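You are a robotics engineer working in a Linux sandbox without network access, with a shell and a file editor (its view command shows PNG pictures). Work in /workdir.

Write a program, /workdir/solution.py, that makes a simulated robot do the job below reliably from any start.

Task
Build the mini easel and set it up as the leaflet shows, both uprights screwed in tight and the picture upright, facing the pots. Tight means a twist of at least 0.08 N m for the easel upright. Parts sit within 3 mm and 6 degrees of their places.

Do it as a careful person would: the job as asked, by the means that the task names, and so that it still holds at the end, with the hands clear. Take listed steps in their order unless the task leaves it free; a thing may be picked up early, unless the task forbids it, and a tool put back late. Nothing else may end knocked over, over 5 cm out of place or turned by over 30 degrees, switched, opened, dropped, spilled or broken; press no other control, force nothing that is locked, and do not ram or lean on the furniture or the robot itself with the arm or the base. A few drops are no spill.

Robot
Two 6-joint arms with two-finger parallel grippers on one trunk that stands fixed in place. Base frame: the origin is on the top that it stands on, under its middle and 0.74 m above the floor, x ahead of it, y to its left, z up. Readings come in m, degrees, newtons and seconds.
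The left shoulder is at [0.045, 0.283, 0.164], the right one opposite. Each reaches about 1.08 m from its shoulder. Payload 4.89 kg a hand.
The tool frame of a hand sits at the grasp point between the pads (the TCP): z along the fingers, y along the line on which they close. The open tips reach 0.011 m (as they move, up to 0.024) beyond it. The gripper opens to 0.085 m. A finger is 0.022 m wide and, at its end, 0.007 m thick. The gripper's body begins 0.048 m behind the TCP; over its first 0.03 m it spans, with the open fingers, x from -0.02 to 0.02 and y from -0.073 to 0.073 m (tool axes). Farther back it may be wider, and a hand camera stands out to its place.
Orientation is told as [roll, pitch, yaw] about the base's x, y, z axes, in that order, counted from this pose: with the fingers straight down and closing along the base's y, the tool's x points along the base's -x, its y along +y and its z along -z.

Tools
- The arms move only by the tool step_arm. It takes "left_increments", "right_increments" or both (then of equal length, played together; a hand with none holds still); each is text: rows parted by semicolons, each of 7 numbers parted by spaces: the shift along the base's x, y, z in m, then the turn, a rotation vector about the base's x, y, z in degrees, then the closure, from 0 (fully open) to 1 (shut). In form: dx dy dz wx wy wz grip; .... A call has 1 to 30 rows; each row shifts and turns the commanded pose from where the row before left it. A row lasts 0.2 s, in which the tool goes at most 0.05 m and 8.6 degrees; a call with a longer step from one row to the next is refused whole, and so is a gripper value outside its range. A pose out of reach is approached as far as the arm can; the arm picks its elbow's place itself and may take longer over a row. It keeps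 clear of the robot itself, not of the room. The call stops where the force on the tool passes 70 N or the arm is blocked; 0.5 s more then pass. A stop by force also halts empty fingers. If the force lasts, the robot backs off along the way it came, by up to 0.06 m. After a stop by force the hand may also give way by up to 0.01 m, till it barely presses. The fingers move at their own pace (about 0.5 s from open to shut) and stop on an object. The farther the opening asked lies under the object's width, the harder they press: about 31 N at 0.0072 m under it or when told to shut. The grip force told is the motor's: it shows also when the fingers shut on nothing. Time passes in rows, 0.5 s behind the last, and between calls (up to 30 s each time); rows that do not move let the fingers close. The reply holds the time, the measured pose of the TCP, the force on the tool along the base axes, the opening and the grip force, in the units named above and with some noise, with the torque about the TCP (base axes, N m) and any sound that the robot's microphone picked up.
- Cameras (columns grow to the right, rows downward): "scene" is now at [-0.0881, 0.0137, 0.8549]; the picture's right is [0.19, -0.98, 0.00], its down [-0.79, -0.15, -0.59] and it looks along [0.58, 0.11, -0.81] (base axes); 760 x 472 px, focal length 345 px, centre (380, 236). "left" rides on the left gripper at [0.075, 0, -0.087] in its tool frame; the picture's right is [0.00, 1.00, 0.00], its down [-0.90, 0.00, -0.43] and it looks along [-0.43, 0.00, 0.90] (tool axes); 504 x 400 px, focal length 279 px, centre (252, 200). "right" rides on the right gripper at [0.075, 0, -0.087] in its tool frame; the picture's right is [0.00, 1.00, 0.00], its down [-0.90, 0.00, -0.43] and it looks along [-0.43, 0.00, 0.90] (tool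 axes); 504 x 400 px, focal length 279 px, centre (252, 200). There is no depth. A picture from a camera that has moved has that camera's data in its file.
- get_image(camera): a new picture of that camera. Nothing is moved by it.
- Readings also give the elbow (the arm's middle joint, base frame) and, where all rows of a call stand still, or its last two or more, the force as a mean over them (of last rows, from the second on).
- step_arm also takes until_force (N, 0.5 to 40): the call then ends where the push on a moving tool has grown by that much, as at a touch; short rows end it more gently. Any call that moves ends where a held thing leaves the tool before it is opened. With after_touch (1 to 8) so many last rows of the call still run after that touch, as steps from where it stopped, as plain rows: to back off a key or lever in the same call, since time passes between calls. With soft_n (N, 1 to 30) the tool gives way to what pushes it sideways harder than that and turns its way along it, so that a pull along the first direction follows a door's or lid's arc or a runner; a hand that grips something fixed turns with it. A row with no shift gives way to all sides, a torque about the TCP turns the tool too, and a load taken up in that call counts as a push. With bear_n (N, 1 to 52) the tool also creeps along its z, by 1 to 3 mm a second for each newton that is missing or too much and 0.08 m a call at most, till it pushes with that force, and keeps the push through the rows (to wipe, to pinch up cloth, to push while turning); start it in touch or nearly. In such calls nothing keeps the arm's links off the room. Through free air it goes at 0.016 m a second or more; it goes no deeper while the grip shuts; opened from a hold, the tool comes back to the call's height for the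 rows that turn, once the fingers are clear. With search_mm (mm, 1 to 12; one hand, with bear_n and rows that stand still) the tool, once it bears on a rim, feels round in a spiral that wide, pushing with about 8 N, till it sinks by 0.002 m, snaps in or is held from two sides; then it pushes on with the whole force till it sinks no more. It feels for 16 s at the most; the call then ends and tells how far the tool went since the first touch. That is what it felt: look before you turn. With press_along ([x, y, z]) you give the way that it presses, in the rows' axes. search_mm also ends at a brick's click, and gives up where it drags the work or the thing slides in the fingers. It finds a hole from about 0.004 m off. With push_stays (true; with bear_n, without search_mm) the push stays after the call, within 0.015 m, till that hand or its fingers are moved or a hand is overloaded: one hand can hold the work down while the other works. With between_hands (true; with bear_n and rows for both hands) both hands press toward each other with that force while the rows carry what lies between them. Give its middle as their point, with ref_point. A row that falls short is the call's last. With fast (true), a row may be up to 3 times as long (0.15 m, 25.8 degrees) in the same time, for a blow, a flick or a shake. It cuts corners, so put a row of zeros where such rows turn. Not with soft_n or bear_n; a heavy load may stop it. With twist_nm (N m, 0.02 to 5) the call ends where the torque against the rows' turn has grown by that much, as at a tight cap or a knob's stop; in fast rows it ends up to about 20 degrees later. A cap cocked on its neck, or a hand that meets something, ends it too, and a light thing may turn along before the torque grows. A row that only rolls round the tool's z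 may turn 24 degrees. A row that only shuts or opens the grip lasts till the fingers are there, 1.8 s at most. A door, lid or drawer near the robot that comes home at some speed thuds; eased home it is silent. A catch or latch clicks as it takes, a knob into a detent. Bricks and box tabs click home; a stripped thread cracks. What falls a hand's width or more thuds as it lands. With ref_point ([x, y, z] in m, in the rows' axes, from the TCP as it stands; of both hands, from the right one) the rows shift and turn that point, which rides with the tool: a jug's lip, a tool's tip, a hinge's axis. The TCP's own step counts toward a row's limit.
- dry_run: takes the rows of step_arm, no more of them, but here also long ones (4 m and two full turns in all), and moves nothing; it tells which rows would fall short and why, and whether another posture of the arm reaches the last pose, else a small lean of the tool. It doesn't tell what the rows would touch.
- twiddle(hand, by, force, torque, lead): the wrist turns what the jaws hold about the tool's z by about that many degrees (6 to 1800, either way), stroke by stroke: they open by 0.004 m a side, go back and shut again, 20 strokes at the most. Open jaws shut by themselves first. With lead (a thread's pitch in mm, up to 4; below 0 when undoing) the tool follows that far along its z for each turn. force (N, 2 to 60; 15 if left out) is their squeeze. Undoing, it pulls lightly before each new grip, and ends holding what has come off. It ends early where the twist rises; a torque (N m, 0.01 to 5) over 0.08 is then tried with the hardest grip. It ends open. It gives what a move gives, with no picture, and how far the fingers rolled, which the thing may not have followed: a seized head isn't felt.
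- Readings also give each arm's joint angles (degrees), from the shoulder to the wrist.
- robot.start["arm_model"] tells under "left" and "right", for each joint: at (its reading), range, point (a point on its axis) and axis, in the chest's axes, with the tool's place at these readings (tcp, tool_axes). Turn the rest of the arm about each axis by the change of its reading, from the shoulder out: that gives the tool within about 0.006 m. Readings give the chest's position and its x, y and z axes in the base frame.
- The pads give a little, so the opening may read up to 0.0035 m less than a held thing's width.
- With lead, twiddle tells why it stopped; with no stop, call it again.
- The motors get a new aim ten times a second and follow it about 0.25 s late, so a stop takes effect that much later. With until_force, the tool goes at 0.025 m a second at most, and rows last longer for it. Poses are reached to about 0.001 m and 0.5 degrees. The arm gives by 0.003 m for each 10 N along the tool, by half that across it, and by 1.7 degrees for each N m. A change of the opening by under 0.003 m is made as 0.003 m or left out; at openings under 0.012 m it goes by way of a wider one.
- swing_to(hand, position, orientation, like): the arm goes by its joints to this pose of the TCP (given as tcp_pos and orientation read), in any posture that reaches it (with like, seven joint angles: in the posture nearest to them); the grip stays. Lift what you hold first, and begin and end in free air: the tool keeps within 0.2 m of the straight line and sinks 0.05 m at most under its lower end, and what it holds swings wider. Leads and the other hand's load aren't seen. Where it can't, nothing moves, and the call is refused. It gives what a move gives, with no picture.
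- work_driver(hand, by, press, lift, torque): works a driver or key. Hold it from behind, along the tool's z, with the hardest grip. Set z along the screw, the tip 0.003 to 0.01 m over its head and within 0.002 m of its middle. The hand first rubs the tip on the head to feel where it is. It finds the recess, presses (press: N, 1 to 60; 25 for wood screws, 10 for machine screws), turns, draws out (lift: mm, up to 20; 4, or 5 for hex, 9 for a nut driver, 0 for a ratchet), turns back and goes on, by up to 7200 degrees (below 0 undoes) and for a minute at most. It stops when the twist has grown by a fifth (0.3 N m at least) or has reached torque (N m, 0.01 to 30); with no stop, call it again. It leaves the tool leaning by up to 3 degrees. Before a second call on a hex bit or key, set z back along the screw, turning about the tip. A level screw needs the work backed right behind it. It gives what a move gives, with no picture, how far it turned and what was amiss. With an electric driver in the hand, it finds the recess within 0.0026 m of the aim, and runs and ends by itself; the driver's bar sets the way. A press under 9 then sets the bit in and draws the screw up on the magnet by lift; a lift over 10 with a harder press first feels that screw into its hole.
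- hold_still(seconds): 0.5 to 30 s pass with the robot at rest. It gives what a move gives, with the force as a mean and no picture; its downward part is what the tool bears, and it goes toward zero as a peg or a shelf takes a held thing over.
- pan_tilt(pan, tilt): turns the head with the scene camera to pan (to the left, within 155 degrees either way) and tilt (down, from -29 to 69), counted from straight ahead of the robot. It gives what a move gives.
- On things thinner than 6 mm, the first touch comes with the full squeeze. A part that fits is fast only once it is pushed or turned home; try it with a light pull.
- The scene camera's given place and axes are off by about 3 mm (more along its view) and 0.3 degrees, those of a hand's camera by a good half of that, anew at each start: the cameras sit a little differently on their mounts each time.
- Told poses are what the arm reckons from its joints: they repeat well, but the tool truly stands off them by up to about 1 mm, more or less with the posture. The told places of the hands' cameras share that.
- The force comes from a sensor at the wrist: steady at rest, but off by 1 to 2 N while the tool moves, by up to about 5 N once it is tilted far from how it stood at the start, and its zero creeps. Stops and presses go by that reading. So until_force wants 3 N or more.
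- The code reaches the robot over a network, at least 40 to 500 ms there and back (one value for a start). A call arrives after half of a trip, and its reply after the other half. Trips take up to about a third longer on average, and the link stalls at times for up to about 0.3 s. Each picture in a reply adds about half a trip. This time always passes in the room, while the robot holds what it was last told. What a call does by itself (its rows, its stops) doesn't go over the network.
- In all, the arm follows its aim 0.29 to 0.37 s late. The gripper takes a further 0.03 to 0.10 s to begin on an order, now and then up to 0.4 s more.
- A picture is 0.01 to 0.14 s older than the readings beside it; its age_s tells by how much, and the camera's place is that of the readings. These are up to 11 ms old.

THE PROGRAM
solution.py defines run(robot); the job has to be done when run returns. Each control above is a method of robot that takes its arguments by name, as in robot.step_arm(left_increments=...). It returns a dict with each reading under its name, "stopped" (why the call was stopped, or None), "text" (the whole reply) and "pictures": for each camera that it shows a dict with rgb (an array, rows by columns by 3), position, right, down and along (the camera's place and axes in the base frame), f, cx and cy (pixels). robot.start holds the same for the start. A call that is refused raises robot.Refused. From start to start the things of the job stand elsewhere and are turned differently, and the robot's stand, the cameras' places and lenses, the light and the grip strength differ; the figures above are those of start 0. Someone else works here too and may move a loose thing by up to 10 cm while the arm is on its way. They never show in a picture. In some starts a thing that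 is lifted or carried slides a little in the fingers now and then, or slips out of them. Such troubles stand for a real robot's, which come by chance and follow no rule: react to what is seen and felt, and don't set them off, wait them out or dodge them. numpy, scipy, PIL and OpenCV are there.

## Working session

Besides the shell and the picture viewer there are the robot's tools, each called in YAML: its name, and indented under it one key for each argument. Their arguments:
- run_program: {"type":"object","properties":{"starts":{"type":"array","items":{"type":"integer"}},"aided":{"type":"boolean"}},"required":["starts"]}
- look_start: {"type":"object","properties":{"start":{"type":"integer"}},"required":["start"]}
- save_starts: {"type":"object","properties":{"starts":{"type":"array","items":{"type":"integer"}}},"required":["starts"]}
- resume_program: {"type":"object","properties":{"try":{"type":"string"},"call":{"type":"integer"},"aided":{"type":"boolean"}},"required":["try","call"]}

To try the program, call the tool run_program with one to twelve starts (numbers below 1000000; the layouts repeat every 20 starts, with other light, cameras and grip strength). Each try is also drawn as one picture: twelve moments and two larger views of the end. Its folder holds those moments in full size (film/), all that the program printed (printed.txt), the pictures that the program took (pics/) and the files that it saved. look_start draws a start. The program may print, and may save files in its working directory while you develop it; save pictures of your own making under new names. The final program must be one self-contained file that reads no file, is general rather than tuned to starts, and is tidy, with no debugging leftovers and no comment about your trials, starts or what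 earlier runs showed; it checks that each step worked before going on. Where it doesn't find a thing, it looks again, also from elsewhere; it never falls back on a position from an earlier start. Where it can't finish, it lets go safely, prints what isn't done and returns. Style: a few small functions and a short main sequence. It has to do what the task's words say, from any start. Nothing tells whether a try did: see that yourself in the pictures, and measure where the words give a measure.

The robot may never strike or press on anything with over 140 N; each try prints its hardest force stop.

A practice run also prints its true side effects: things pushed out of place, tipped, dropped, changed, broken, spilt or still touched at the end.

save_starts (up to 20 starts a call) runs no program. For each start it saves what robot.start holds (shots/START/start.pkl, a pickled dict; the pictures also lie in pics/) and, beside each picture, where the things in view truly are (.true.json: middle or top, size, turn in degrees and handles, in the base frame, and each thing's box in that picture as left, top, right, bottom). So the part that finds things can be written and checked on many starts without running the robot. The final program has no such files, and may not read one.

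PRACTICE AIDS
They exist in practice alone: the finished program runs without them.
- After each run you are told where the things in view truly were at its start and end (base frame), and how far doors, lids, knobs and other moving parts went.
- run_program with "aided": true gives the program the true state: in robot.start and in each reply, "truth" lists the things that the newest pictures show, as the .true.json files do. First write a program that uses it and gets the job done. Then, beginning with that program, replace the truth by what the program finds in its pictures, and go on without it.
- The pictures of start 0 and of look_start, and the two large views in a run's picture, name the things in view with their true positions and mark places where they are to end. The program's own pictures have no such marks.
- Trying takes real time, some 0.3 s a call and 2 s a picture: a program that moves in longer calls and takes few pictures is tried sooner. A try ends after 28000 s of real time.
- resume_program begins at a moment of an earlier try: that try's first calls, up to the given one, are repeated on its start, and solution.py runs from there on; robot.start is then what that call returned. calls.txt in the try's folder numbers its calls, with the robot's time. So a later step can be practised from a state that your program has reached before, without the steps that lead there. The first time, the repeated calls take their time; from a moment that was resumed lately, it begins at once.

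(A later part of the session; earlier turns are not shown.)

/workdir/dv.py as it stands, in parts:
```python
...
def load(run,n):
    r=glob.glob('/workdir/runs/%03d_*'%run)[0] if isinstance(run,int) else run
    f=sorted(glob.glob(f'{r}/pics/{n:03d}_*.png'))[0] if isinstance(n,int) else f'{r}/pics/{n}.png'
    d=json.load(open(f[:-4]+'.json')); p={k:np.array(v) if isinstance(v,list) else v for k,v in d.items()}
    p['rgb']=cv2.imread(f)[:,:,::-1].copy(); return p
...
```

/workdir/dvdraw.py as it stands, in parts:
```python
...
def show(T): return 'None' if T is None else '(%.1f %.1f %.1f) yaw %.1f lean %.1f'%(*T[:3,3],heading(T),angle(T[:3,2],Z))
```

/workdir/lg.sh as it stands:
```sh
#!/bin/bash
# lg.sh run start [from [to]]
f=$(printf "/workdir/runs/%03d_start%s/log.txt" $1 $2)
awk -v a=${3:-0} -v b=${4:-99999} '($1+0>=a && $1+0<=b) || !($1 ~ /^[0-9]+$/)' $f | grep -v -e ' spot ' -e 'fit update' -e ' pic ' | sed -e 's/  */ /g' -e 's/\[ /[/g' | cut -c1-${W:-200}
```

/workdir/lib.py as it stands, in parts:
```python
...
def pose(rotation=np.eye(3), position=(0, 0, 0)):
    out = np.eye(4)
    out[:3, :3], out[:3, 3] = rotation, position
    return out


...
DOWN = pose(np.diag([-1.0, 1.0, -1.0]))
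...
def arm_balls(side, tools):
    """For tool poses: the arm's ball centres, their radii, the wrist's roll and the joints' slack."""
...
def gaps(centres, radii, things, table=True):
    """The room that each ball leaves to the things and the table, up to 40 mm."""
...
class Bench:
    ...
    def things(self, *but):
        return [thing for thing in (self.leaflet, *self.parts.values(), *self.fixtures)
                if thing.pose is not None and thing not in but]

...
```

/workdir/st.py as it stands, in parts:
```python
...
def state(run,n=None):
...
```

```bash
cd /workdir; W=200 ./lg.sh 21 28 0 22 | tail -12; W=200 ./lg.sh 21 25 | grep -i -e canvas | cut -c1-190; python3 ov.py 21.28:11 -a
```

```text
 6 6.6 refine tub ['004_left', '005_right', '006_scene'] 0.98 1.81 (491.3 358.2 2.0) y-0.1 l0.0 mark 0.50 err [1.3 -2.8 2.3]
 8 18.6 step l slide_leaflet 22 [129.7 -113.1 317.5] [29.7 0.1 -86.3] F [0.3 -0.9 0.4] op 39.9 
 9 18.6 fit close_in leaflet ['009_scene'] 0.12 0.67 (217.8 -108.4 1.5) y92.7 l0.0 moved [0.2 0. 0. 0. 0. -0.7] err [2.8 -2.3 -0.1] 
 9 18.6 fit close_in leaflet ['009_scene'] 0.12 0.67 (217.8 -108.4 1.5) y92.7 l0.0 moved [0. -0. 0. 0. -0. -0.] err [2.9 -2.4 -0.1] 
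 9 18.6 TROUBLE the leaflet has moved
 10 23.9 step l park<survey 22 [541.2 330.4 378.5] [0.2 12.2 -0.3] F [-0.2 -0.4 -0.2] op 39.9 
 15 31.0 step l slide_leaflet 22 [129.5 -114.9 317.5] [30.2 -0.2 -86.6] F [0.1 -0.7 0.4] op 39.9 
 16 31.0 fit close_in leaflet ['016_scene'] 0.12 0.67 (217.8 -108.4 1.6) y92.7 l0.0 moved [0.2 0. 0. 0. 0. -0.7] err [2.8 -2.4 -0.1] 
 16 31.0 fit close_in leaflet ['016_scene'] 0.12 0.67 (217.8 -108.4 1.6) y92.7 l0.0 moved [0. -0. 0. 0. -0. -0.] err [2.9 -2.4 -0.1] 
 16 31.0 TROUBLE the leaflet has moved
 17 36.3 step l park<survey 22 [540.5 330.7 378.4] [-0.2 11.9 0. ] F [0.3 0. -1.3] op 39.9 
 22 43.4 step l slide_leaflet 22 [129.8 -114.8 318.1] [30. 0. -86.2] F [0.4 -0.8 0.5] op 39.9 
 1 0.0 refine canvas ['001_scene'] 1.00 1.77 (382.8 212.2 9.4) y83.5 l3.4 mark 0.50 err [3.3 1.7 0.3]
235 792.3 refine canvas ['231_left', '233_left', '235_left'] 0.84 2.18 (376.1 210.3 9.2) y82.2 l0.0 mark 1.00 err [0.1 1.3 0.2]
235 792.3 refine canvas ['231_left', '233_left', '235_left'] 0.84 2.18 (376.1 210.3 9.2) y82.2 l0.0 mark 1.00 err [0.1 1.3 0.2]
235 792.3 refine canvas ['231_left', '233_left', '235_left'] 0.84 2.18 (376.1 210.3 9.2) y82.2 l0.0 mark 1.00 err [0.1 1.3 0.2]
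235 792.3 refine canvas ['231_left', '233_left', '235_left'] 0.84 2.18 (376.1 210.3 9.2) y82.2 l0.0 mark 1.00 err [0.1 1.3 0.2]
235 792.3 refine canvas ['231_left', '233_left', '235_left'] 0.48 1.40 (371.4 174.3 9.2) y-97.7 l0.0 mark 0.59 err [-4.6 -34.7 0.2]
235 792.3 refine canvas ['231_left', '233_left', '235_left'] 0.47 1.38 (371.7 176.8 9.2) y-97.8 l0.0 mark 0.59 err [-4.3 -32.2 0.2]
235 792.3 refine canvas ['231_left', '233_left', '235_left'] 0.48 1.41 (382.0 254.6 8.9) y-98.2 l0.0 mark 0.59 err [6. 45.6 -0.1]
235 792.3 refine canvas ['231_left', '233_left', '235_left'] 0.49 1.40 (381.4 250.5 8.8) y-98.1 l0.0 mark 0.58 err [5.4 41.5 -0.2]
237 802.6 fit close_in canvas ['237_left'] 1.00 0.67 (376.0 209.5 9.2) y82.2 l0.0 moved [-0.2 -0.8 0. -0. 0. -0. ] err [-0. 0.5 0.2] 
237 802.6 fit close_in canvas ['237_left'] 1.00 0.67 (376.0 209.5 9.2) y82.2 l0.0 moved [0. -0. 0. -0. 0. 0.] err [-0. 0.5 0.2] 
243 816.3 fit measure_hold canvas ['243_left'] 0.79 0.67 (360.6 -79.5 367.1) y90.0 l1.5 moved [-0.6 -0.5 -0.8 -1.4 -0.1 0.2] err [-0.8 -1.9 24.1] 
243 816.3 fit measure_hold canvas ['243_left'] 0.89 0.67 (360.4 -76.2 366.1) y90.0 l0.4 moved [-0.2 3.3 -1. 1.5 -0. -0.1] err [-1. -0.3 23.1] 
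245 819.4 fit measure_hold canvas ['245_left'] 0.58 0.67 (470.5 -77.7 270.3) y90.0 l0.1 moved [-0. -0.1 -0. -0.1 -0. 0. ] err [3.6 -0.7 22.3] 
245 819.4 fit measure_hold canvas ['245_left'] 0.65 0.67 (470.2 -77.8 268.7) y89.9 l0.2 moved [-0.3 -0.2 -1.6 -0.2 -0. -0.1] err [3.4 -0.6 20.7] 
245 819.4 fit measure_hold canvas ['245_left'] 0.68 0.67 (470.1 -77.0 267.9) y89.7 l0.2 moved [-0.1 0.8 -0.8 0.3 -0. -0.1] err [3.2 -0.2 19.9] 
245 819.4 fit measure_hold canvas ['245_left'] 0.59 0.67 (470.1 -70.2 268.7) y90.0 l3.8 moved [-0.5 -10.9 -1.6 -5.2 -0. 0.1] err [3.2 2.5 20.5] 
245 819.4 fit measure_hold canvas ['245_left'] 0.62 0.67 (470.0 -70.3 268.9) y89.9 l3.3 moved [-0.1 -0.1 0.3 -0.5 -0. -0.1] err [3.1 2.9 20.8] 
245 819.4 fit measure_hold canvas ['245_left'] 0.53 0.67 (470.6 -93.5 272.9) y89.9 l7.7 moved [0.1 2.2 -0.4 1.2 -0. -0.1] err [3.8 -7.7 24.3] 
245 819.4 fit measure_hold canvas ['245_left'] 0.57 0.67 (470.6 -92.8 272.5) y89.9 l7.4 moved [0. 0.7 -0.4 0.4 -0. -0.1] err [3.8 -7.4 24. ] 
245 819.4 fit measure_hold canvas ['245_left'] 0.26 0.67 (470.5 -50.3 271.3) y89.9 l14.2 moved [-0.1 -9. -1.6 -3.9 0. 0. ] err [3.6 10.8 21.3] 
245 819.4 fit measure_hold canvas ['245_left'] 0.52 0.67 (470.1 -52.7 267.9) y90.3 l11.9 moved [-0.4 -2.4 -3.4 -2.3 -0.1 0.3] err [3.1 10.9 18.5] 
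245 819.4 fit measure_hold canvas ['245_left'] 0.56 0.67 (470.7 -108.3 278.1) y89.9 l15.9 moved [0.3 4.7 -0.9 2. -0. -0.1] err [4. -13.5 27.6] 
245 819.4 fit measure_hold canvas ['245_left'] 0.56 0.67 (471.1 -110.7 278.0) y89.7 l17.5 moved [0.4 -2.4 -0.1 -1.6 -0. -0.2] err [4.4 -14.2 27. ] 
245 819.4 fit measure_hold canvas ['245_left'] 0.71 0.67 (470.4 -69.9 262.6) y89.9 l3.3 moved [-0. 7.6 0.3 3.2 -0. -0. ] err [3.6 3.3 14.5] 
245 819.4 fit measure_hold canvas ['245_left'] 0.73 0.67 (470.4 -70.0 263.1) y89.9 l3.3 moved [-0.1 -0. 0.5 0. 0. -0. ] err [3.5 3.3 15. ] 
245 819.4 fit measure_hold canvas ['245_left'] 0.58 0.67 (470.5 -60.5 260.4) y90.1 l8.1 moved [-0. -1.2 -1.8 -1. -0. 0.1] err [3.6 7.3 11.8] 
245 819.4 fit measure_hold canvas ['245_left'] 0.62 0.67 (470.6 -60.7 259.9) y90.1 l7.7 moved [0.1 -0.2 -0.6 -0.4 0. 0. ] err [3.7 7.6 11.3] 
245 819.4 fit measure_hold canvas ['245_left'] 0.61 0.67 (470.8 -89.9 265.3) y89.8 l6.1 moved [0.4 5.7 0. 2.9 -0. -0.2] err [4. -6. 16.9] 
245 819.4 fit measure_hold canvas ['245_left'] 0.71 0.67 (471.3 -96.7 264.5) y89.6 l9.7 moved [0.5 -6.8 -0.8 -3.6 -0. -0.2] err [4.5 -8.8 15.6] 
245 819.4 fit measure_hold canvas ['245_left'] 0.45 0.67 (470.3 -47.5 261.8) y90.2 l14.7 moved [-0.3 -6.3 -3.2 -3.4 -0.1 0.3] err [3.4 13. 11.7] 
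245 819.4 fit measure_hold canvas ['245_left'] 0.47 0.67 (470.5 -50.4 260.9) y90.4 l12.7 moved [0.2 -3. -0.9 -2. -0. 0.2] err [3.6 12.3 11.3] 
245 819.4 fit measure_hold canvas ['245_left'] 0.51 0.67 (471.0 -111.4 271.0) y89.8 l18.2 moved [0.7 1.6 0. -0.2 -0.1 -0.2] err [4.3 -14.1 19.8] 
245 819.4 fit measure_hold canvas ['245_left'] 0.64 0.67 (471.3 -109.3 270.4) y89.7 l16.9 moved [0.3 2.1 -0.6 1.3 -0. -0.1] err [4.6 -13.4 19.6] 
250 830.0 fit measure_hold canvas ['250_left'] 0.29 0.67 (467.2 -77.1 265.3) y89.6 l0.7 moved [0. 0. -0. 0. 0. -0.] err [-0.1 -1.5 -6.7] 
250 830.0 fit measure_hold canvas ['250_left'] 0.60 0.67 (467.8 -80.0 264.5) y89.6 l1.8 moved [0.6 -2.9 -0.8 -2.1 0. 0. ] err [0.6 -2.1 -7.5] 
250 830.0 fit measure_hold canvas ['250_left'] 0.64 0.67 (468.0 -82.0 265.7) y89.7 l2.7 moved [0.2 -2. 1.2 -0.9 0. 0.1] err [0.8 -3. -6.4] 
250 830.0 fit measure_hold canvas ['250_left'] 0.72 0.67 (468.2 -63.9 265.6) y89.0 l6.5 moved [0.8 -6.1 0.1 -3. 0.1 -0.4] err [0.9 4.8 -6.8] 
250 830.0 fit measure_hold canvas ['250_left'] 0.78 0.67 (468.3 -64.0 266.9) y88.9 l5.5 moved [0.1 -0.2 1.2 -1. 0. -0.1] err [1. 5.7 -5.4] 
250 830.0 fit measure_hold canvas ['250_left'] 0.59 0.67 (467.4 -94.3 268.4) y89.8 l8.7 moved [0.3 1.9 0.3 -0. 0. 0.1] err [0.2 -8.6 -4.4] 
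250 830.0 fit measure_hold canvas ['250_left'] 0.67 0.67 (467.7 -91.1 267.3) y89.9 l7.0 moved [0.3 3.2 -1.1 1.6 0. 0.1] err [0.5 -7.2 -5.2] 
250 830.0 fit measure_hold canvas ['250_left'] 0.38 0.67 (467.7 -39.8 268.8) y89.3 l17.6 moved [0.1 -1.1 0. -0.8 0. -0. ] err [0.2 16.6 -6.3] 
250 830.0 fit measure_hold canvas ['250_left'] 0.39 0.67 (467.7 -40.0 268.9) y89.3 l17.3 moved [0. -0.2 0.1 -0.3 0. 0. ] err [0.2 16.7 -6.1] 
250 830.0 fit measure_hold canvas ['250_left'] 0.62 0.67 (467.1 -106.6 273.0) y89.9 l15.3 moved [0.1 8.1 -0.9 2.3 0. 0.1] err [-0.1 -13.5 -1.3] 
250 830.0 fit measure_hold canvas ['250_left'] 0.61 0.67 (467.2 -105.1 272.8) y90.0 l14.5 moved [0.1 1.6 -0.2 0.9 0. 0.1] err [0. -12.9 -1.3] 
250 830.0 fit measure_hold canvas ['250_left'] 0.54 0.67 (467.2 -78.1 257.3) y89.5 l1.1 moved [0.1 -1. 0. -1.3 0. -0. ] err [-0. -1.1 -14.7] 
250 830.0 fit measure_hold canvas ['250_left'] 0.54 0.67 (467.2 -78.2 257.3) y89.5 l1.1 moved [0. -0.1 -0.1 -0.1 0. 0. ] err [-0. -1.2 -14.8] 
250 830.0 fit measure_hold canvas ['250_left'] 0.42 0.67 (467.6 -63.2 255.7) y89.3 l6.3 moved [0.3 -5.4 -1.8 -3.1 0. -0.1] err [0.3 5.7 -16.7] 
250 830.0 fit measure_hold canvas ['250_left'] 0.43 0.67 (467.6 -63.2 255.6) y89.3 l5.8 moved [-0. -0. -0.1 -0.5 0. -0.1] err [0.3 6.2 -16.7] 
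250 830.0 fit measure_hold canvas ['250_left'] 0.58 0.67 (467.1 -87.6 258.7) y89.8 l5.4 moved [0.1 8.7 -1.4 3.2 -0. 0.2] err [-0.1 -5.5 -13.6] 
250 830.0 fit measure_hold canvas ['250_left'] 0.58 0.67 (467.2 -86.0 258.5) y89.9 l4.7 moved [0.1 1.5 -0.2 0.7 -0. 0. ] err [-0. -4.8 -13.7] 
250 830.0 fit measure_hold canvas ['250_left'] 0.43 0.67 (468.2 -40.1 260.5) y89.1 l17.5 moved [0.6 -1.4 -0.3 -0.9 0.1 -0.2] err [0.7 16.4 -14.5] 
250 830.0 fit measure_hold canvas ['250_left'] 0.62 0.67 (468.6 -41.4 259.1) y89.0 l16.3 moved [0.4 -1.3 -1.4 -1.2 0. -0.1] err [1. 16.3 -15.5] 
250 830.0 fit measure_hold canvas ['250_left'] 0.45 0.67 (466.8 -105.4 265.2) y90.0 l14.7 moved [-0.1 9.4 -0.7 2.9 0. 0.2] err [-0.4 -12.9 -8.9] 
250 830.0 fit measure_hold canvas ['250_left'] 0.54 0.67 (466.9 -103.2 265.3) y90.2 l13.5 moved [0.1 2.2 0.1 1.2 0. 0.2] err [-0.3 -12.1 -8.5] 
259 856.2 fit confirm canvas ['259_left'] 0.82 0.67 (470.7 -77.5 72.2) y90.2 l0.1 moved [0.5 -0. -0.2 0. 0.2 0.4] err [0.8 6.4 0.2] 
```

View /workdir/runs/021_start34/film.png

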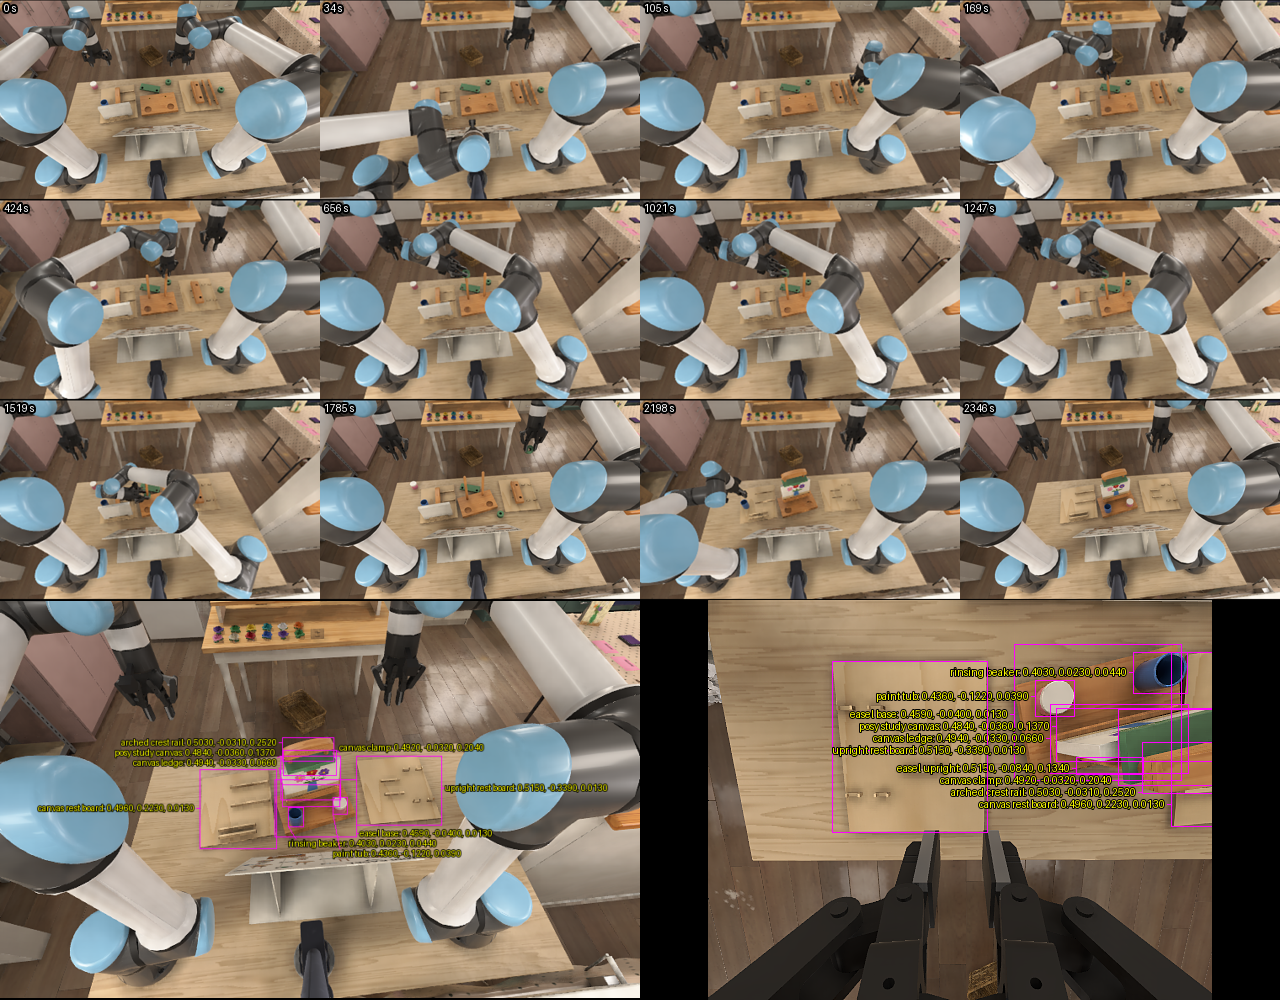

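```bash
cd /workdir && W=210 ./lg.sh 21 25 238 259 | grep -v -e 'fit measure' ; W=210 ./lg.sh 21 34 120 175 | grep -v -e refine -e settle| head -60 | cut -c1-200; python3 ov.py 21.25:243:canvas 21.25:245:canvas 21.25:250:canvas 21.25:259:canvas
```

```text
238 804.9 step l line<close_in<fetch 3 [377.5 221.7 183.1] [-0.4 0.4 -97.9] F [0. 0.2 0.8] op 35.3 
239 808.6 step l close_in<fetch<build 9 {'until_force': 7} [378.1 221.8 133.6] [0.1 -0.2 -97.9] F [0. 0.1 0.2] op 35.3 
240 810.2 step l fingers<take<close_in<fetch 1 [378. 221.8 133.6] [0. -0.2 -97.9] F [-0.2 -0.3 0.5] op 17.3 
241 812.6 step l line<fetch<build 7 [377.9 221.9 203.3] [0.1 -0.2 -97.9] F [-0.2 0.2 -1.1] op 16.9 
242 816.3 step l aims<build_in 13 [360.9 -66.4 492.3] [0.3 -0.3 -90.2] F [-0.3 -0.2 -0.9] op 16.9 
244 819.4 step l aims<build_in 6 [472.1 -67.8 396.5] [-0.2 -0.3 -90.2] F [-1. -0.2 12. ] op 17.3 
246 822.7 step l line<settle<build_in 5 [473. -66.6 395.5] [0.4 -3.5 -90.1] F [1.5 2.1 23.5] op 17.3 
247 825.3 step l line<settle<build_in 7 [472.7 -67. 395.2] [0.5 -3.9 -90.4] F [3.9 4.4 38.1] op 17.3 
248 828.1 step l line<lower<build_in 10 {'until_force': 8} [469.5 -68.2 375.8] [-0.7 -3.7 -90.5] F [-0.3 0.8 -0.6] op 16.9 STOP stopped in row 9 (left hand): the force on the tool changed 
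249 830.0 step l line<aims<build_in 4 [470.2 -68.2 398.4] [-0.7 -3.2 -90.5] F [-0.3 0.1 -0.8] op 16.9 
251 833.8 step l line<settle<build_in 6 [469.8 -69. 389. ] [0.1 -8.6 -89.6] F [0.4 0.4 0.2] op 16.9 
252 835.7 step l line<settle<build_in 4 [470.8 -69.1 386.2] [0. -8.9 -89.6] F [0.3 0.1 0. ] op 16.9 
253 838.5 step l line<lower<build_in 8 {'until_force': 8} [469.9 -68.9 369.3] [0.1 -8.5 -89.6] F [-0.1 0.4 0.1] op 16.9 
254 845.8 step l line<lower<build_in 10 {'until_force': 8} [470.7 -69.9 211.9] [-0.1 -9. -89.6] F [0.3 0.1 0.1] op 16.9 
255 848.5 step l line<lower<build_in 8 {'until_force': 8} [470.7 -69. 204. ] [0.1 -8. -89.6] F [-0.4 -1.5 6.2] op 16.9 
256 850.4 step l fingers<build_in<build 1 [470.8 -68.9 203.9] [0.1 -7.9 -89.5] F [0. 0.1 0.5] op 31.0 
257 854.1 step l line<build_in<build 13 [470. -68.6 416.5] [-0.1 -9. -90. ] F [0.7 0.3 0.4] op 31.0 
258 856.2 step l look<confirm 5 [470.4 -54.9 311.6] [0. -14.9 -90.1] F [0. -0.2 0.6] op 31.0 
259 856.2 fit confirm canvas ['259_left'] 0.82 0.67 (470.7 -77.5 72.2) y90.2 l0.1 moved [0.5 -0. -0.2 0. 0.2 0.4] err [0.8 6.4 0.2] 
120 463.4 step r look<measure 10 [611. -550.3 56.6] [0. 39.8 -29.9] F [-1.7 -0.4 -2.1] op 40.3 
122 471.0 step r look<measure 30 [620.5 -155.9 101.6] [0.1 0.7 147.7] F [-0.2 -0.4 0. ] op 40.3 
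123 477.9 step r look<measure 30 [550.5 -430.2 106.7] [-0.2 -11.6 -54.2] F [-0.1 1.3 0. ] op 40.3 
124 480.8 step r look<measure 10 [526. -520.1 110.9] [0.3 -15. -120. ] F [0.4 1.1 -0.4] op 40.3 
126 489.8 step r fetch 30 [621.2 -150.2 145.5] [-0.2 0.2 60.1] F [-0.3 -0.1 -0.1] op 62.4 
127 494.9 step r fetch 21 [540.6 -515.9 101. ] [-0.1 54.9 -31.5] F [-2.2 -0.6 -2. ] op 62.1 
128 494.9 fit close_in collar 1 ['128_right'] 0.92 0.96 (530.2 -509.6 0.1) y-1.2 l0.0 moved [-0.1 0.6 -0. -0. 0. -0.1] err [0.2 1.4 0.1] 
128 494.9 fit close_in collar 1 ['128_right'] 0.92 0.96 (530.2 -509.6 0.1) y-1.5 l0.0 moved [-0. 0. -0. -0. 0. -0.2] err [0.2 1.4 0.1] 
129 496.9 step r line<close_in<fetch 3 [539.9 -515.4 80.5] [-0.1 54.9 -31.5] F [-1.8 -1. -2.3] op 62.1 
130 500.6 step r close_in<fetch<build 9 {'until_force': 7} [539.9 -515.7 30.9] [-0.1 54.8 -31.5] F [-2.2 -0.5 -2.7] op 62.4 
131 502.5 step r fingers<take<close_in<fetch 1 [540.1 -515.8 31.1] [-0.4 55.2 -31.8] F [-1.8 -1.2 -1.3] op 43.2 
132 505.4 step r line<fetch<build 7 [540.1 -515.6 100.7] [-0.2 55.1 -31.5] F [-2.6 -0.6 -3.2] op 41.6 
133 510.3 step r aims<build_in 19 [497.5 -149.9 328.4] [0.2 55.4 93.2] F [1.2 1.4 0.1] op 41.6 
134 510.3 fit measure_hold collar 1 ['134_right'] 0.77 0.95 (498.0 -162.5 293.1) y123.1 l1.8 moved [0.2 -0.8 -4.3 -1.6 -0.1 0. ] err [0.1 1.9 2.1] 
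134 510.3 fit measure_hold collar 1 ['134_right'] 0.98 0.97 (498.0 -163.0 290.9) y123.1 l1.6 moved [0. -0.5 -2.2 0.2 0. 0. ] err [0.1 1.4 -0.1] 
134 510.3 fit measure_easel base ['134_right'] 1.00 0.94 (455.9 -46.4 -0.0) y-86.8 l0.0 moved [0.5 2.5 0. -0. 0. 0. ] err [-1.1 1.6 -0. ] 
134 510.3 fit measure_easel base ['134_right'] 1.00 0.94 (455.7 -46.3 -0.0) y-86.7 l0.0 moved [-0.2 0.1 0. -0. 0. 0.2] err [-1.3 1.7 -0. ] 
135 513.4 step r aims<build_in 7 [495.7 23.3 301.2] [-0.6 54. 92.9] F [0.9 2. 0.1] op 41.6 
136 513.4 fit measure_hold collar 1 ['136_right'] 0.99 0.97 (496.6 10.8 263.5) y123.4 l0.3 moved [0. -0.4 0.1 -0.1 -0. -0. ] err [-0.4 0.9 -0.5] 
136 513.4 fit measure_easel base ['134_right', '136_right'] 0.99 0.96 (455.9 -46.1 -0.0) y-86.6 l0.0 moved [0.2 0.2 -0. 0. 0. 0.1] err [-1.1 1.9 -0. ] 
136 513.4 fit measure_easel base ['134_right', '136_right'] 1.00 0.96 (455.9 -46.2 -0.0) y-86.6 l0.0 moved [0. -0.1 -0. 0. 0. -0. ] err [-1.1 1.8 -0. ] 
139 520.5 step r line<lower<build_in 8 {'until_force': 8} [497.2 23.3 276. ] [0. 53.4 93.4] F [1. 2.1 0.9] op 40.6 
140 529.6 step r line<lower<build_in 13 {'until_force': 8} [497.4 23.4 71.9] [0. 53.9 93.4] F [1.2 1.8 0.8] op 40.3 
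141 532.1 step r line<lower<build_in 8 {'until_force': 8} [497.2 23.9 71.5] [-1.6 53.7 91.9] F [0.4 -0.1 -0.7] op 40.3 the right forearm leant on something, up to 63 N | hardest press of base, trunk o
142 536.6 step r line<aims<build_in 18 [496.4 23.7 300.1] [-0.6 54. 92.7] F [0.5 1.8 0.2] op 40.3 the right forearm leant on something, up to 17 N | hardest press of base, trunk or arm so far: 63 N
143 536.6 fit measure_hold collar 1 ['143_right'] 0.85 0.74 (497.2 11.2 262.5) y123.2 l0.3 moved [0. -0. 0.1 0. 0. 0. ] err [0.2 0.2 -3.5] 
143 536.6 fit measure_hold collar 1 ['143_right'] 1.00 0.97 (497.2 11.5 264.6) y123.2 l0.4 moved [-0. 0.3 2.2 -0.1 -0. -0. ] err [0.2 0.5 -1.4] 
143 536.6 fit measure_hold collar 1 ['143_right'] 1.00 0.97 (497.2 11.5 265.1) y123.2 l0.7 moved [-0. 0.1 0.5 -0.3 -0. -0. ] err [0.2 0.7 -0.9] 
143 536.6 fit measure_easel base ['134_right', '143_right'] 1.00 0.97 (455.4 -46.0 -0.0) y-86.3 l0.0 moved [-0.5 0.2 0. -0. 0. 0.3] err [-0.6 1. -0. ] 
143 536.6 fit measure_easel base ['134_right', '143_right'] 1.00 0.97 (455.4 -46.0 0.0) y-86.3 l0.0 moved [-0. 0. 0. -0. 0. 0.] err [-0.6 1. 0. ] 
146 543.9 step r line<lower<build_in 8 {'until_force': 8} [496.4 22.9 273.9] [0. 53.4 93.8] F [0.9 2.4 0.6] op 40.3 hardest press of base, trunk or arm so far: 63 N
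147 553.0 step r line<lower<build_in 13 {'until_force': 8} [496.8 23.7 71.5] [-0.9 53. 93.1] F [0.6 0.5 1.2] op 40.3 the right forearm leant on something, up to 20 N | hardest press of base, trunk or 
148 555.3 step r line<lower<build_in 9 {'until_force': 8} [496.7 23.7 71.6] [-0.8 53. 93.1] F [2.4 -0.3 0. ] op 40.3 the right forearm leant on something, up to 68 N | hardest press of base, trunk or 
149 559.8 step r line<aims<build_in 18 [496.1 23.8 297.5] [-0.5 53.4 93.4] F [1.3 2.3 -0.1] op 40.3 the right forearm leant on something, up to 11 N | hardest press of base, trunk or arm so far: 68 N
150 559.8 fit measure_hold collar 1 ['150_right'] 0.99 0.95 (497.0 11.8 262.5) y123.8 l0.2 moved [0. -0.2 0.1 -0. -0. -0. ] err [-0. 0.8 -1.5] 
150 559.8 fit measure_easel base ['134_right', '150_right'] 0.99 0.96 (455.3 -45.9 0.0) y-86.2 l0.0 moved [-0.1 0.1 0. -0. 0. 0.1] err [-0.7 1.1 0. ] 
150 559.8 fit measure_easel base ['134_right', '150_right'] 1.00 0.96 (455.3 -46.0 0.0) y-86.2 l0.0 moved [0. -0. 0. -0. 0. -0.] err [-0.7 1. 0. ] 
153 566.8 step r line<lower<build_in 8 {'until_force': 8} [497. 23.7 273. ] [-0.5 52.9 92.9] F [1. 1.4 0.7] op 40.3 hardest press of base, trunk or arm so far: 68 N
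154 575.8 step r line<lower<build_in 13 {'until_force': 8} [497.8 23.8 71.5] [-0.1 53.1 93.8] F [-1.4 0.3 2. ] op 40.3 the right forearm leant on something, up to 19 N | hardest press of base, trunk o
155 578.3 step r line<lower<build_in 9 {'until_force': 8} [497.7 23.7 71.2] [-0.4 53. 93.4] F [-1.5 0.1 -0.9] op 40.3 the right forearm leant on something, up to 74 N | hardest press of base, trunk or
156 582.8 step r line<aims<build_in 18 [496.4 24.1 297.2] [-0.3 53.5 93.4] F [0.5 2. 0.2] op 40.3 the right forearm leant on something, up to 21 N | hardest press of base, trunk or arm so far: 73 N
157 582.8 fit measure_hold collar 1 ['157_right'] 0.98 0.95 (497.2 12.0 262.2) y123.7 l0.3 moved [-0. -0. -0. 0. 0. -0.] err [0.2 1. -0.8] 
157 582.8 fit measure_easel base ['134_right', '157_right'] 1.00 0.97 (455.3 -45.8 0.0) y-86.2 l0.0 moved [-0.1 0.2 -0. 0. 0. 0. ] err [-0.7 1.2 0. ] 
157 582.8 fit measure_easel base ['134_right', '157_right'] 0.99 0.97 (455.3 -45.8 0.0) y-86.2 l0.0 moved [-0. 0. -0. 0. 0. 0.] err [-0.7 1.2 0. ] 
160 589.8 step r line<lower<build_in 8 {'until_force': 8} [496.2 24.7 273.9] [-0.5 53.4 93.8] F [3.2 0. 2. ] op 40.3 hardest press of base, trunk or arm so far: 73 N
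161 598.8 step r line<lower<build_in 13 {'until_force': 8} [496.5 25.5 71.2] [-0.3 53.2 93.4] F [1.1 -2.7 1.9] op 40.3 the right forearm leant on something, up to 18 N | hardest press of base, trunk o
162 601.3 step r line<lower<build_in 9 {'until_force': 8} [496.4 25.4 71. ] [-0.8 53.1 92.9] F [0.9 -0.3 -0.3] op 40.3 the right forearm leant on something, up to 73 N | hardest press of base, trunk o
163 605.8 step r line<aims<build_in 18 [496. 25.9 298.2] [0. 53.1 93.6] F [0.5 2.2 -0.3] op 40.3 the right forearm leant on something, up to 16 N | hardest press of base, trunk or arm so far: 73 N
164 605.8 fit measure_hold collar 1 ['164_right'] 0.98 0.95 (496.7 13.8 263.2) y123.6 l0.3 moved [0. -0.2 0.1 -0.1 -0. -0. ] err [-0.3 0.8 -0.8] 
164 605.8 fit measure_easel base ['134_right', '164_right'] 0.77 0.68 (455.6 -45.0 0.0) y-85.5 l0.1 moved [0.4 0.7 0. -0. 0. 0.7] err [-0.4 1. 0. ] 
164 605.8 fit measure_easel base ['134_right', '164_right'] 0.76 0.68 (455.6 -45.0 0.0) y-85.5 l0.1 moved [-0. 0. 0. -0. 0. -0.] err [-0.4 1. 0. ] 
167 612.8 step r line<lower<build_in 8 {'until_force': 8} [495.3 25.9 273.5] [-0.3 53.4 94.4] F [3.1 0.5 2.2] op 40.3 hardest press of base, trunk or arm so far: 73 N
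168 621.9 step r line<lower<build_in 13 {'until_force': 8} [494.8 27.5 72.2] [-0.8 53.1 93.9] F [1. -2.5 2.5] op 40.3 the right forearm leant on something, up to 23 N | hardest press of base, trunk or
169 624.2 step r line<lower<build_in 10 {'until_force': 8} [495.1 27.4 71.9] [-0.5 52.9 94.2] F [1.3 -1.6 -0.9] op 40.3 the right forearm leant on something, up to 72 N | hardest press of base, trunk 
170 628.8 step r line<aims<build_in 18 [494. 27.8 297.6] [0. 52.9 94.5] F [0.8 2. 0.3] op 40.3 the right forearm leant on something, up to 21 N | hardest press of base, trunk or arm so far: 73 N
171 628.8 fit measure_hold collar 1 ['171_right'] 0.98 0.95 (494.8 16.0 262.4) y124.5 l0.4 moved [-0. 0.1 -0.1 0. 0. -0. ] err [-0.1 0.9 -1.6] 
171 628.8 fit measure_easel base ['134_right', '171_right'] 0.72 0.63 (454.9 -43.4 0.0) y-84.4 l0.1 moved [-0.7 1.7 -0. 0. 0. 1.1] err [-1.1 1.6 0. ] 
171 628.8 fit measure_easel base ['134_right', '171_right'] 0.72 0.63 (454.9 -43.4 0.0) y-84.4 l0.1 moved [-0. 0. -0. 0. 0. -0.] err [-1.1 1.6 0. ] 
174 635.8 step r line<lower<build_in 8 {'until_force': 8} [492.5 27.3 273.4] [-0.8 53.2 95. ] F [3.9 1.5 1.8] op 40.3 hardest press of base, trunk or arm so far: 73 N
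175 644.9 step r line<lower<build_in 13 {'until_force': 8} [492.3 28.8 72.4] [-0.6 53. 95.1] F [1.6 0.2 1.7] op 40.3 the right forearm leant on something, up to 30 N | hardest press of base, trunk or 
```

View /workdir/view/a.png

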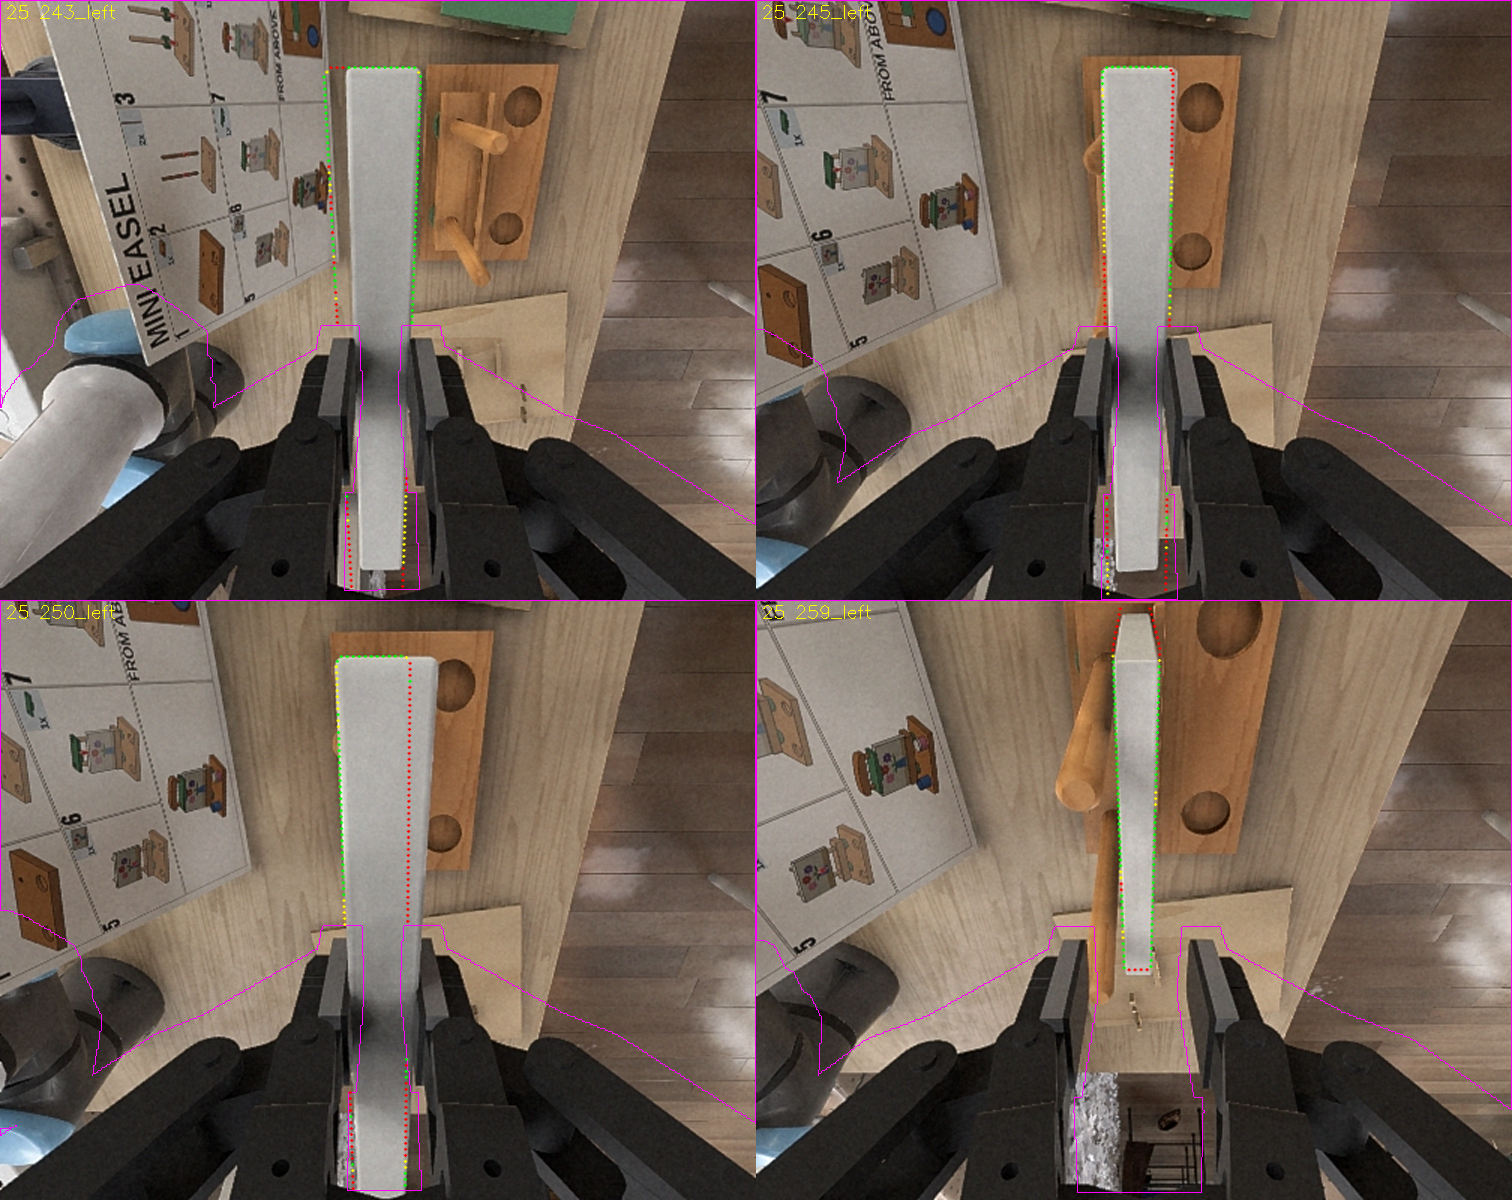

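```bash
cd /workdir && cat > t11.py <<'E'
from st import *
b=state('21.34',137)[0]; 
for k in ('upright 1','upright 2'): print(k,show(b.parts[k].pose))
for p,o in [((497.4,23.4,71.9),(0,53.9,93.4)),((497.2,23.9,71.5),(-1.6,53.7,91.9)),((497.2,23.9,50),(0,53.9,93.4))]:
    T=pose(Rotation.from_euler('xyz',o,degrees=True).as_matrix(),p)@DOWN
    l,s,roll,sl=arm_balls(-1,T[None])
    for t in b.things():
        g=gaps(l,s,[t])[0]
        if g.min()<30: print(t.name,g.argmin(),g.min().round(1),l[0,g.argmin()],s[g.argmin()])
print(l[0,[18,21,22,31,32,35,36,39]])
E
python3 t11.py; cat kin.py | head -40; python3 -c "
import pickle;d=pickle.load(open('/workdir/shots/14/start.pkl','rb'));print(d['arm_model']['right'])"
```

```text
upright 1 (497.6 11.4 26.0) yaw -86.6 lean 0.0
upright 2 (504.1 -98.4 26.0) yaw -86.6 lean 0.0
leaflet 11 20.6 [  78.72 -200.88  309.96] 56
upright 1 30 12.0 [499.38  49.11 300.14] 48
collar 1 30 -27.3 [499.38  49.11 300.14] 48
bar 0 13.9 [ -54.13 -310.74  164.  ] 66
leaflet 11 21.5 [  78.01 -201.21  310.55] 56
upright 1 30 11.7 [497.56  48.78 300.  ] 48
collar 1 30 -27.7 [497.56  48.78 300.  ] 48
bar 0 13.7 [ -54.32 -310.93  164.  ] 66
leaflet 11 16.3 [  81.03 -198.31  305.7 ] 56
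upright 1 30 -3.7 [499.79  50.15 279.8 ] 48
collar 1 29 -35.9 [472.7   21.81 298.78] 48
bar 0 13.8 [ -54.21 -310.82  164.  ] 66
[[ 177.54  -75.65  431.65]
 [ 283.07 -176.54  431.65]
 [ 283.07 -176.54  431.65]
 [ 526.88   78.48  260.82]
 [ 541.34   64.66  260.82]
 [ 435.08  166.25  260.82]
 [ 424.98  155.68  274.46]
 [ 485.6   219.09  192.59]]
import numpy as np
X,Y,Z=np.eye(3)
def unit(v): return np.asarray(v,float)/np.linalg.norm(v)
def links(s,p,z):
    """s=+1 left,-1 right. returns dict of link points"""
    B=np.array([0.06,s*0.42,0.164]); w3=p-0.242*z
    d=(w3-B)[:2]; r=np.hypot(*d)
    az=np.arctan2(d[1],d[0])+s*np.arcsin(0.134/r)
    e=np.array([np.cos(az),np.sin(az),0]); n=-s*np.cross(Z,e)
    a=unit(s*np.cross(n,z))
    w2=w3-0.1*a; w1=w2-0.127*n
    u,h=(w1-B)@e,(w1-B)[2]; D=np.hypot(u,h)
    lift=np.arctan2(u,h)-np.arccos((0.425**2+D*D-0.392**2)/(2*0.425*D))
    el=B+0.425*(np.sin(lift)*e+np.cos(lift)*Z)+0.007*n
    elbow=np.pi-np.arccos((0.425**2+0.392**2-D*D)/(2*0.425*0.392))
    return dict(pan=-s*np.degrees(az),lift=np.degrees(lift),elbow=np.degrees(elbow),w2ang=np.degrees(np.arccos(z@n)),el=el,w1=w1,w2=w2,w3=w3,a=a,n=n,e=e)
if __name__=='__main__':
    from base0 import *
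    np.set_printoptions(precision=4,suppress=True)
    for s,p,o,q in [(-1,[0.5491,-0.1424,0.3005],[-0.5,60.4,0],[11.5,45.2,0.0,38.5,23.8,80.4,5.7]),(-1,[0.6002,-0.1498,0.53],[0.7,88.7,-89.3],[-11.3,17.1,0.0,63.3,-2.7,11.4,6.7]),(1,[0.5999,0.0999,0.2999],[0,-0.2,0.3],[18.4,16.6,0.0,77.7,94.5,90.1,18.6]),(1,[0.5599,0.0998,0.0806],[0,-30,90],[29.8,31.7,0.0,90.4,106.5,115.7,123.2])]:
        R=Rot.from_euler('xyz',o,degrees=True).as_matrix()@DOWN
        L=links(s,np.array(p),R[:,2]); a=L['a']
        q7=np.degrees(np.arctan2(np.cross(-a,R[:,0])@R[:,2],-a@R[:,0]))
        print(q,'\n  ',[round(float(L[k]),1) for k in ('pan','lift','elbow','w2ang')],q7,L['el'],a)
{'at': [13.14, 3.64, 0.0, 86.42, 90.0, 89.96, 13.14], 'range': [[-170.0, 170.0], [-95.0, 112.0], [0.0, 0.0], [2.0, 164.0], [-66.0, 273.0], [-170.0, 170.0], [-175.0, 175.0]], 'point': [[0.06, -0.42, 0.0], [0.0286, -0.2856, 0.0], [0.0286, -0.2856, 0.0], [0.0847, -0.407, 0.4242], [0.4664, -0.3179, 0.4238], [0.4375, -0.1942, 0.4238], [0.5348, -0.1715, 0.3237]], 'axis': [[0.0, 0.0, 1.0], [-0.2274, 0.9738, 0.0], [0.0, 0.0, 0.0], [-0.2274, 0.9738, 0.0], [0.2274, -0.9738, 0.0], [-0.9738, -0.2274, 0.0009], [-0.001, 0.0004, -1.0]], 'slides': [False, False, False, False, False, False, False], 'tcp': [0.5347, -0.1714, 0.1817], 'tool_axes': [[-1.0, 0.0, 0.001], [0.0, 1.0, 0.0004], [-0.001, 0.0004, -1.0]]}
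```

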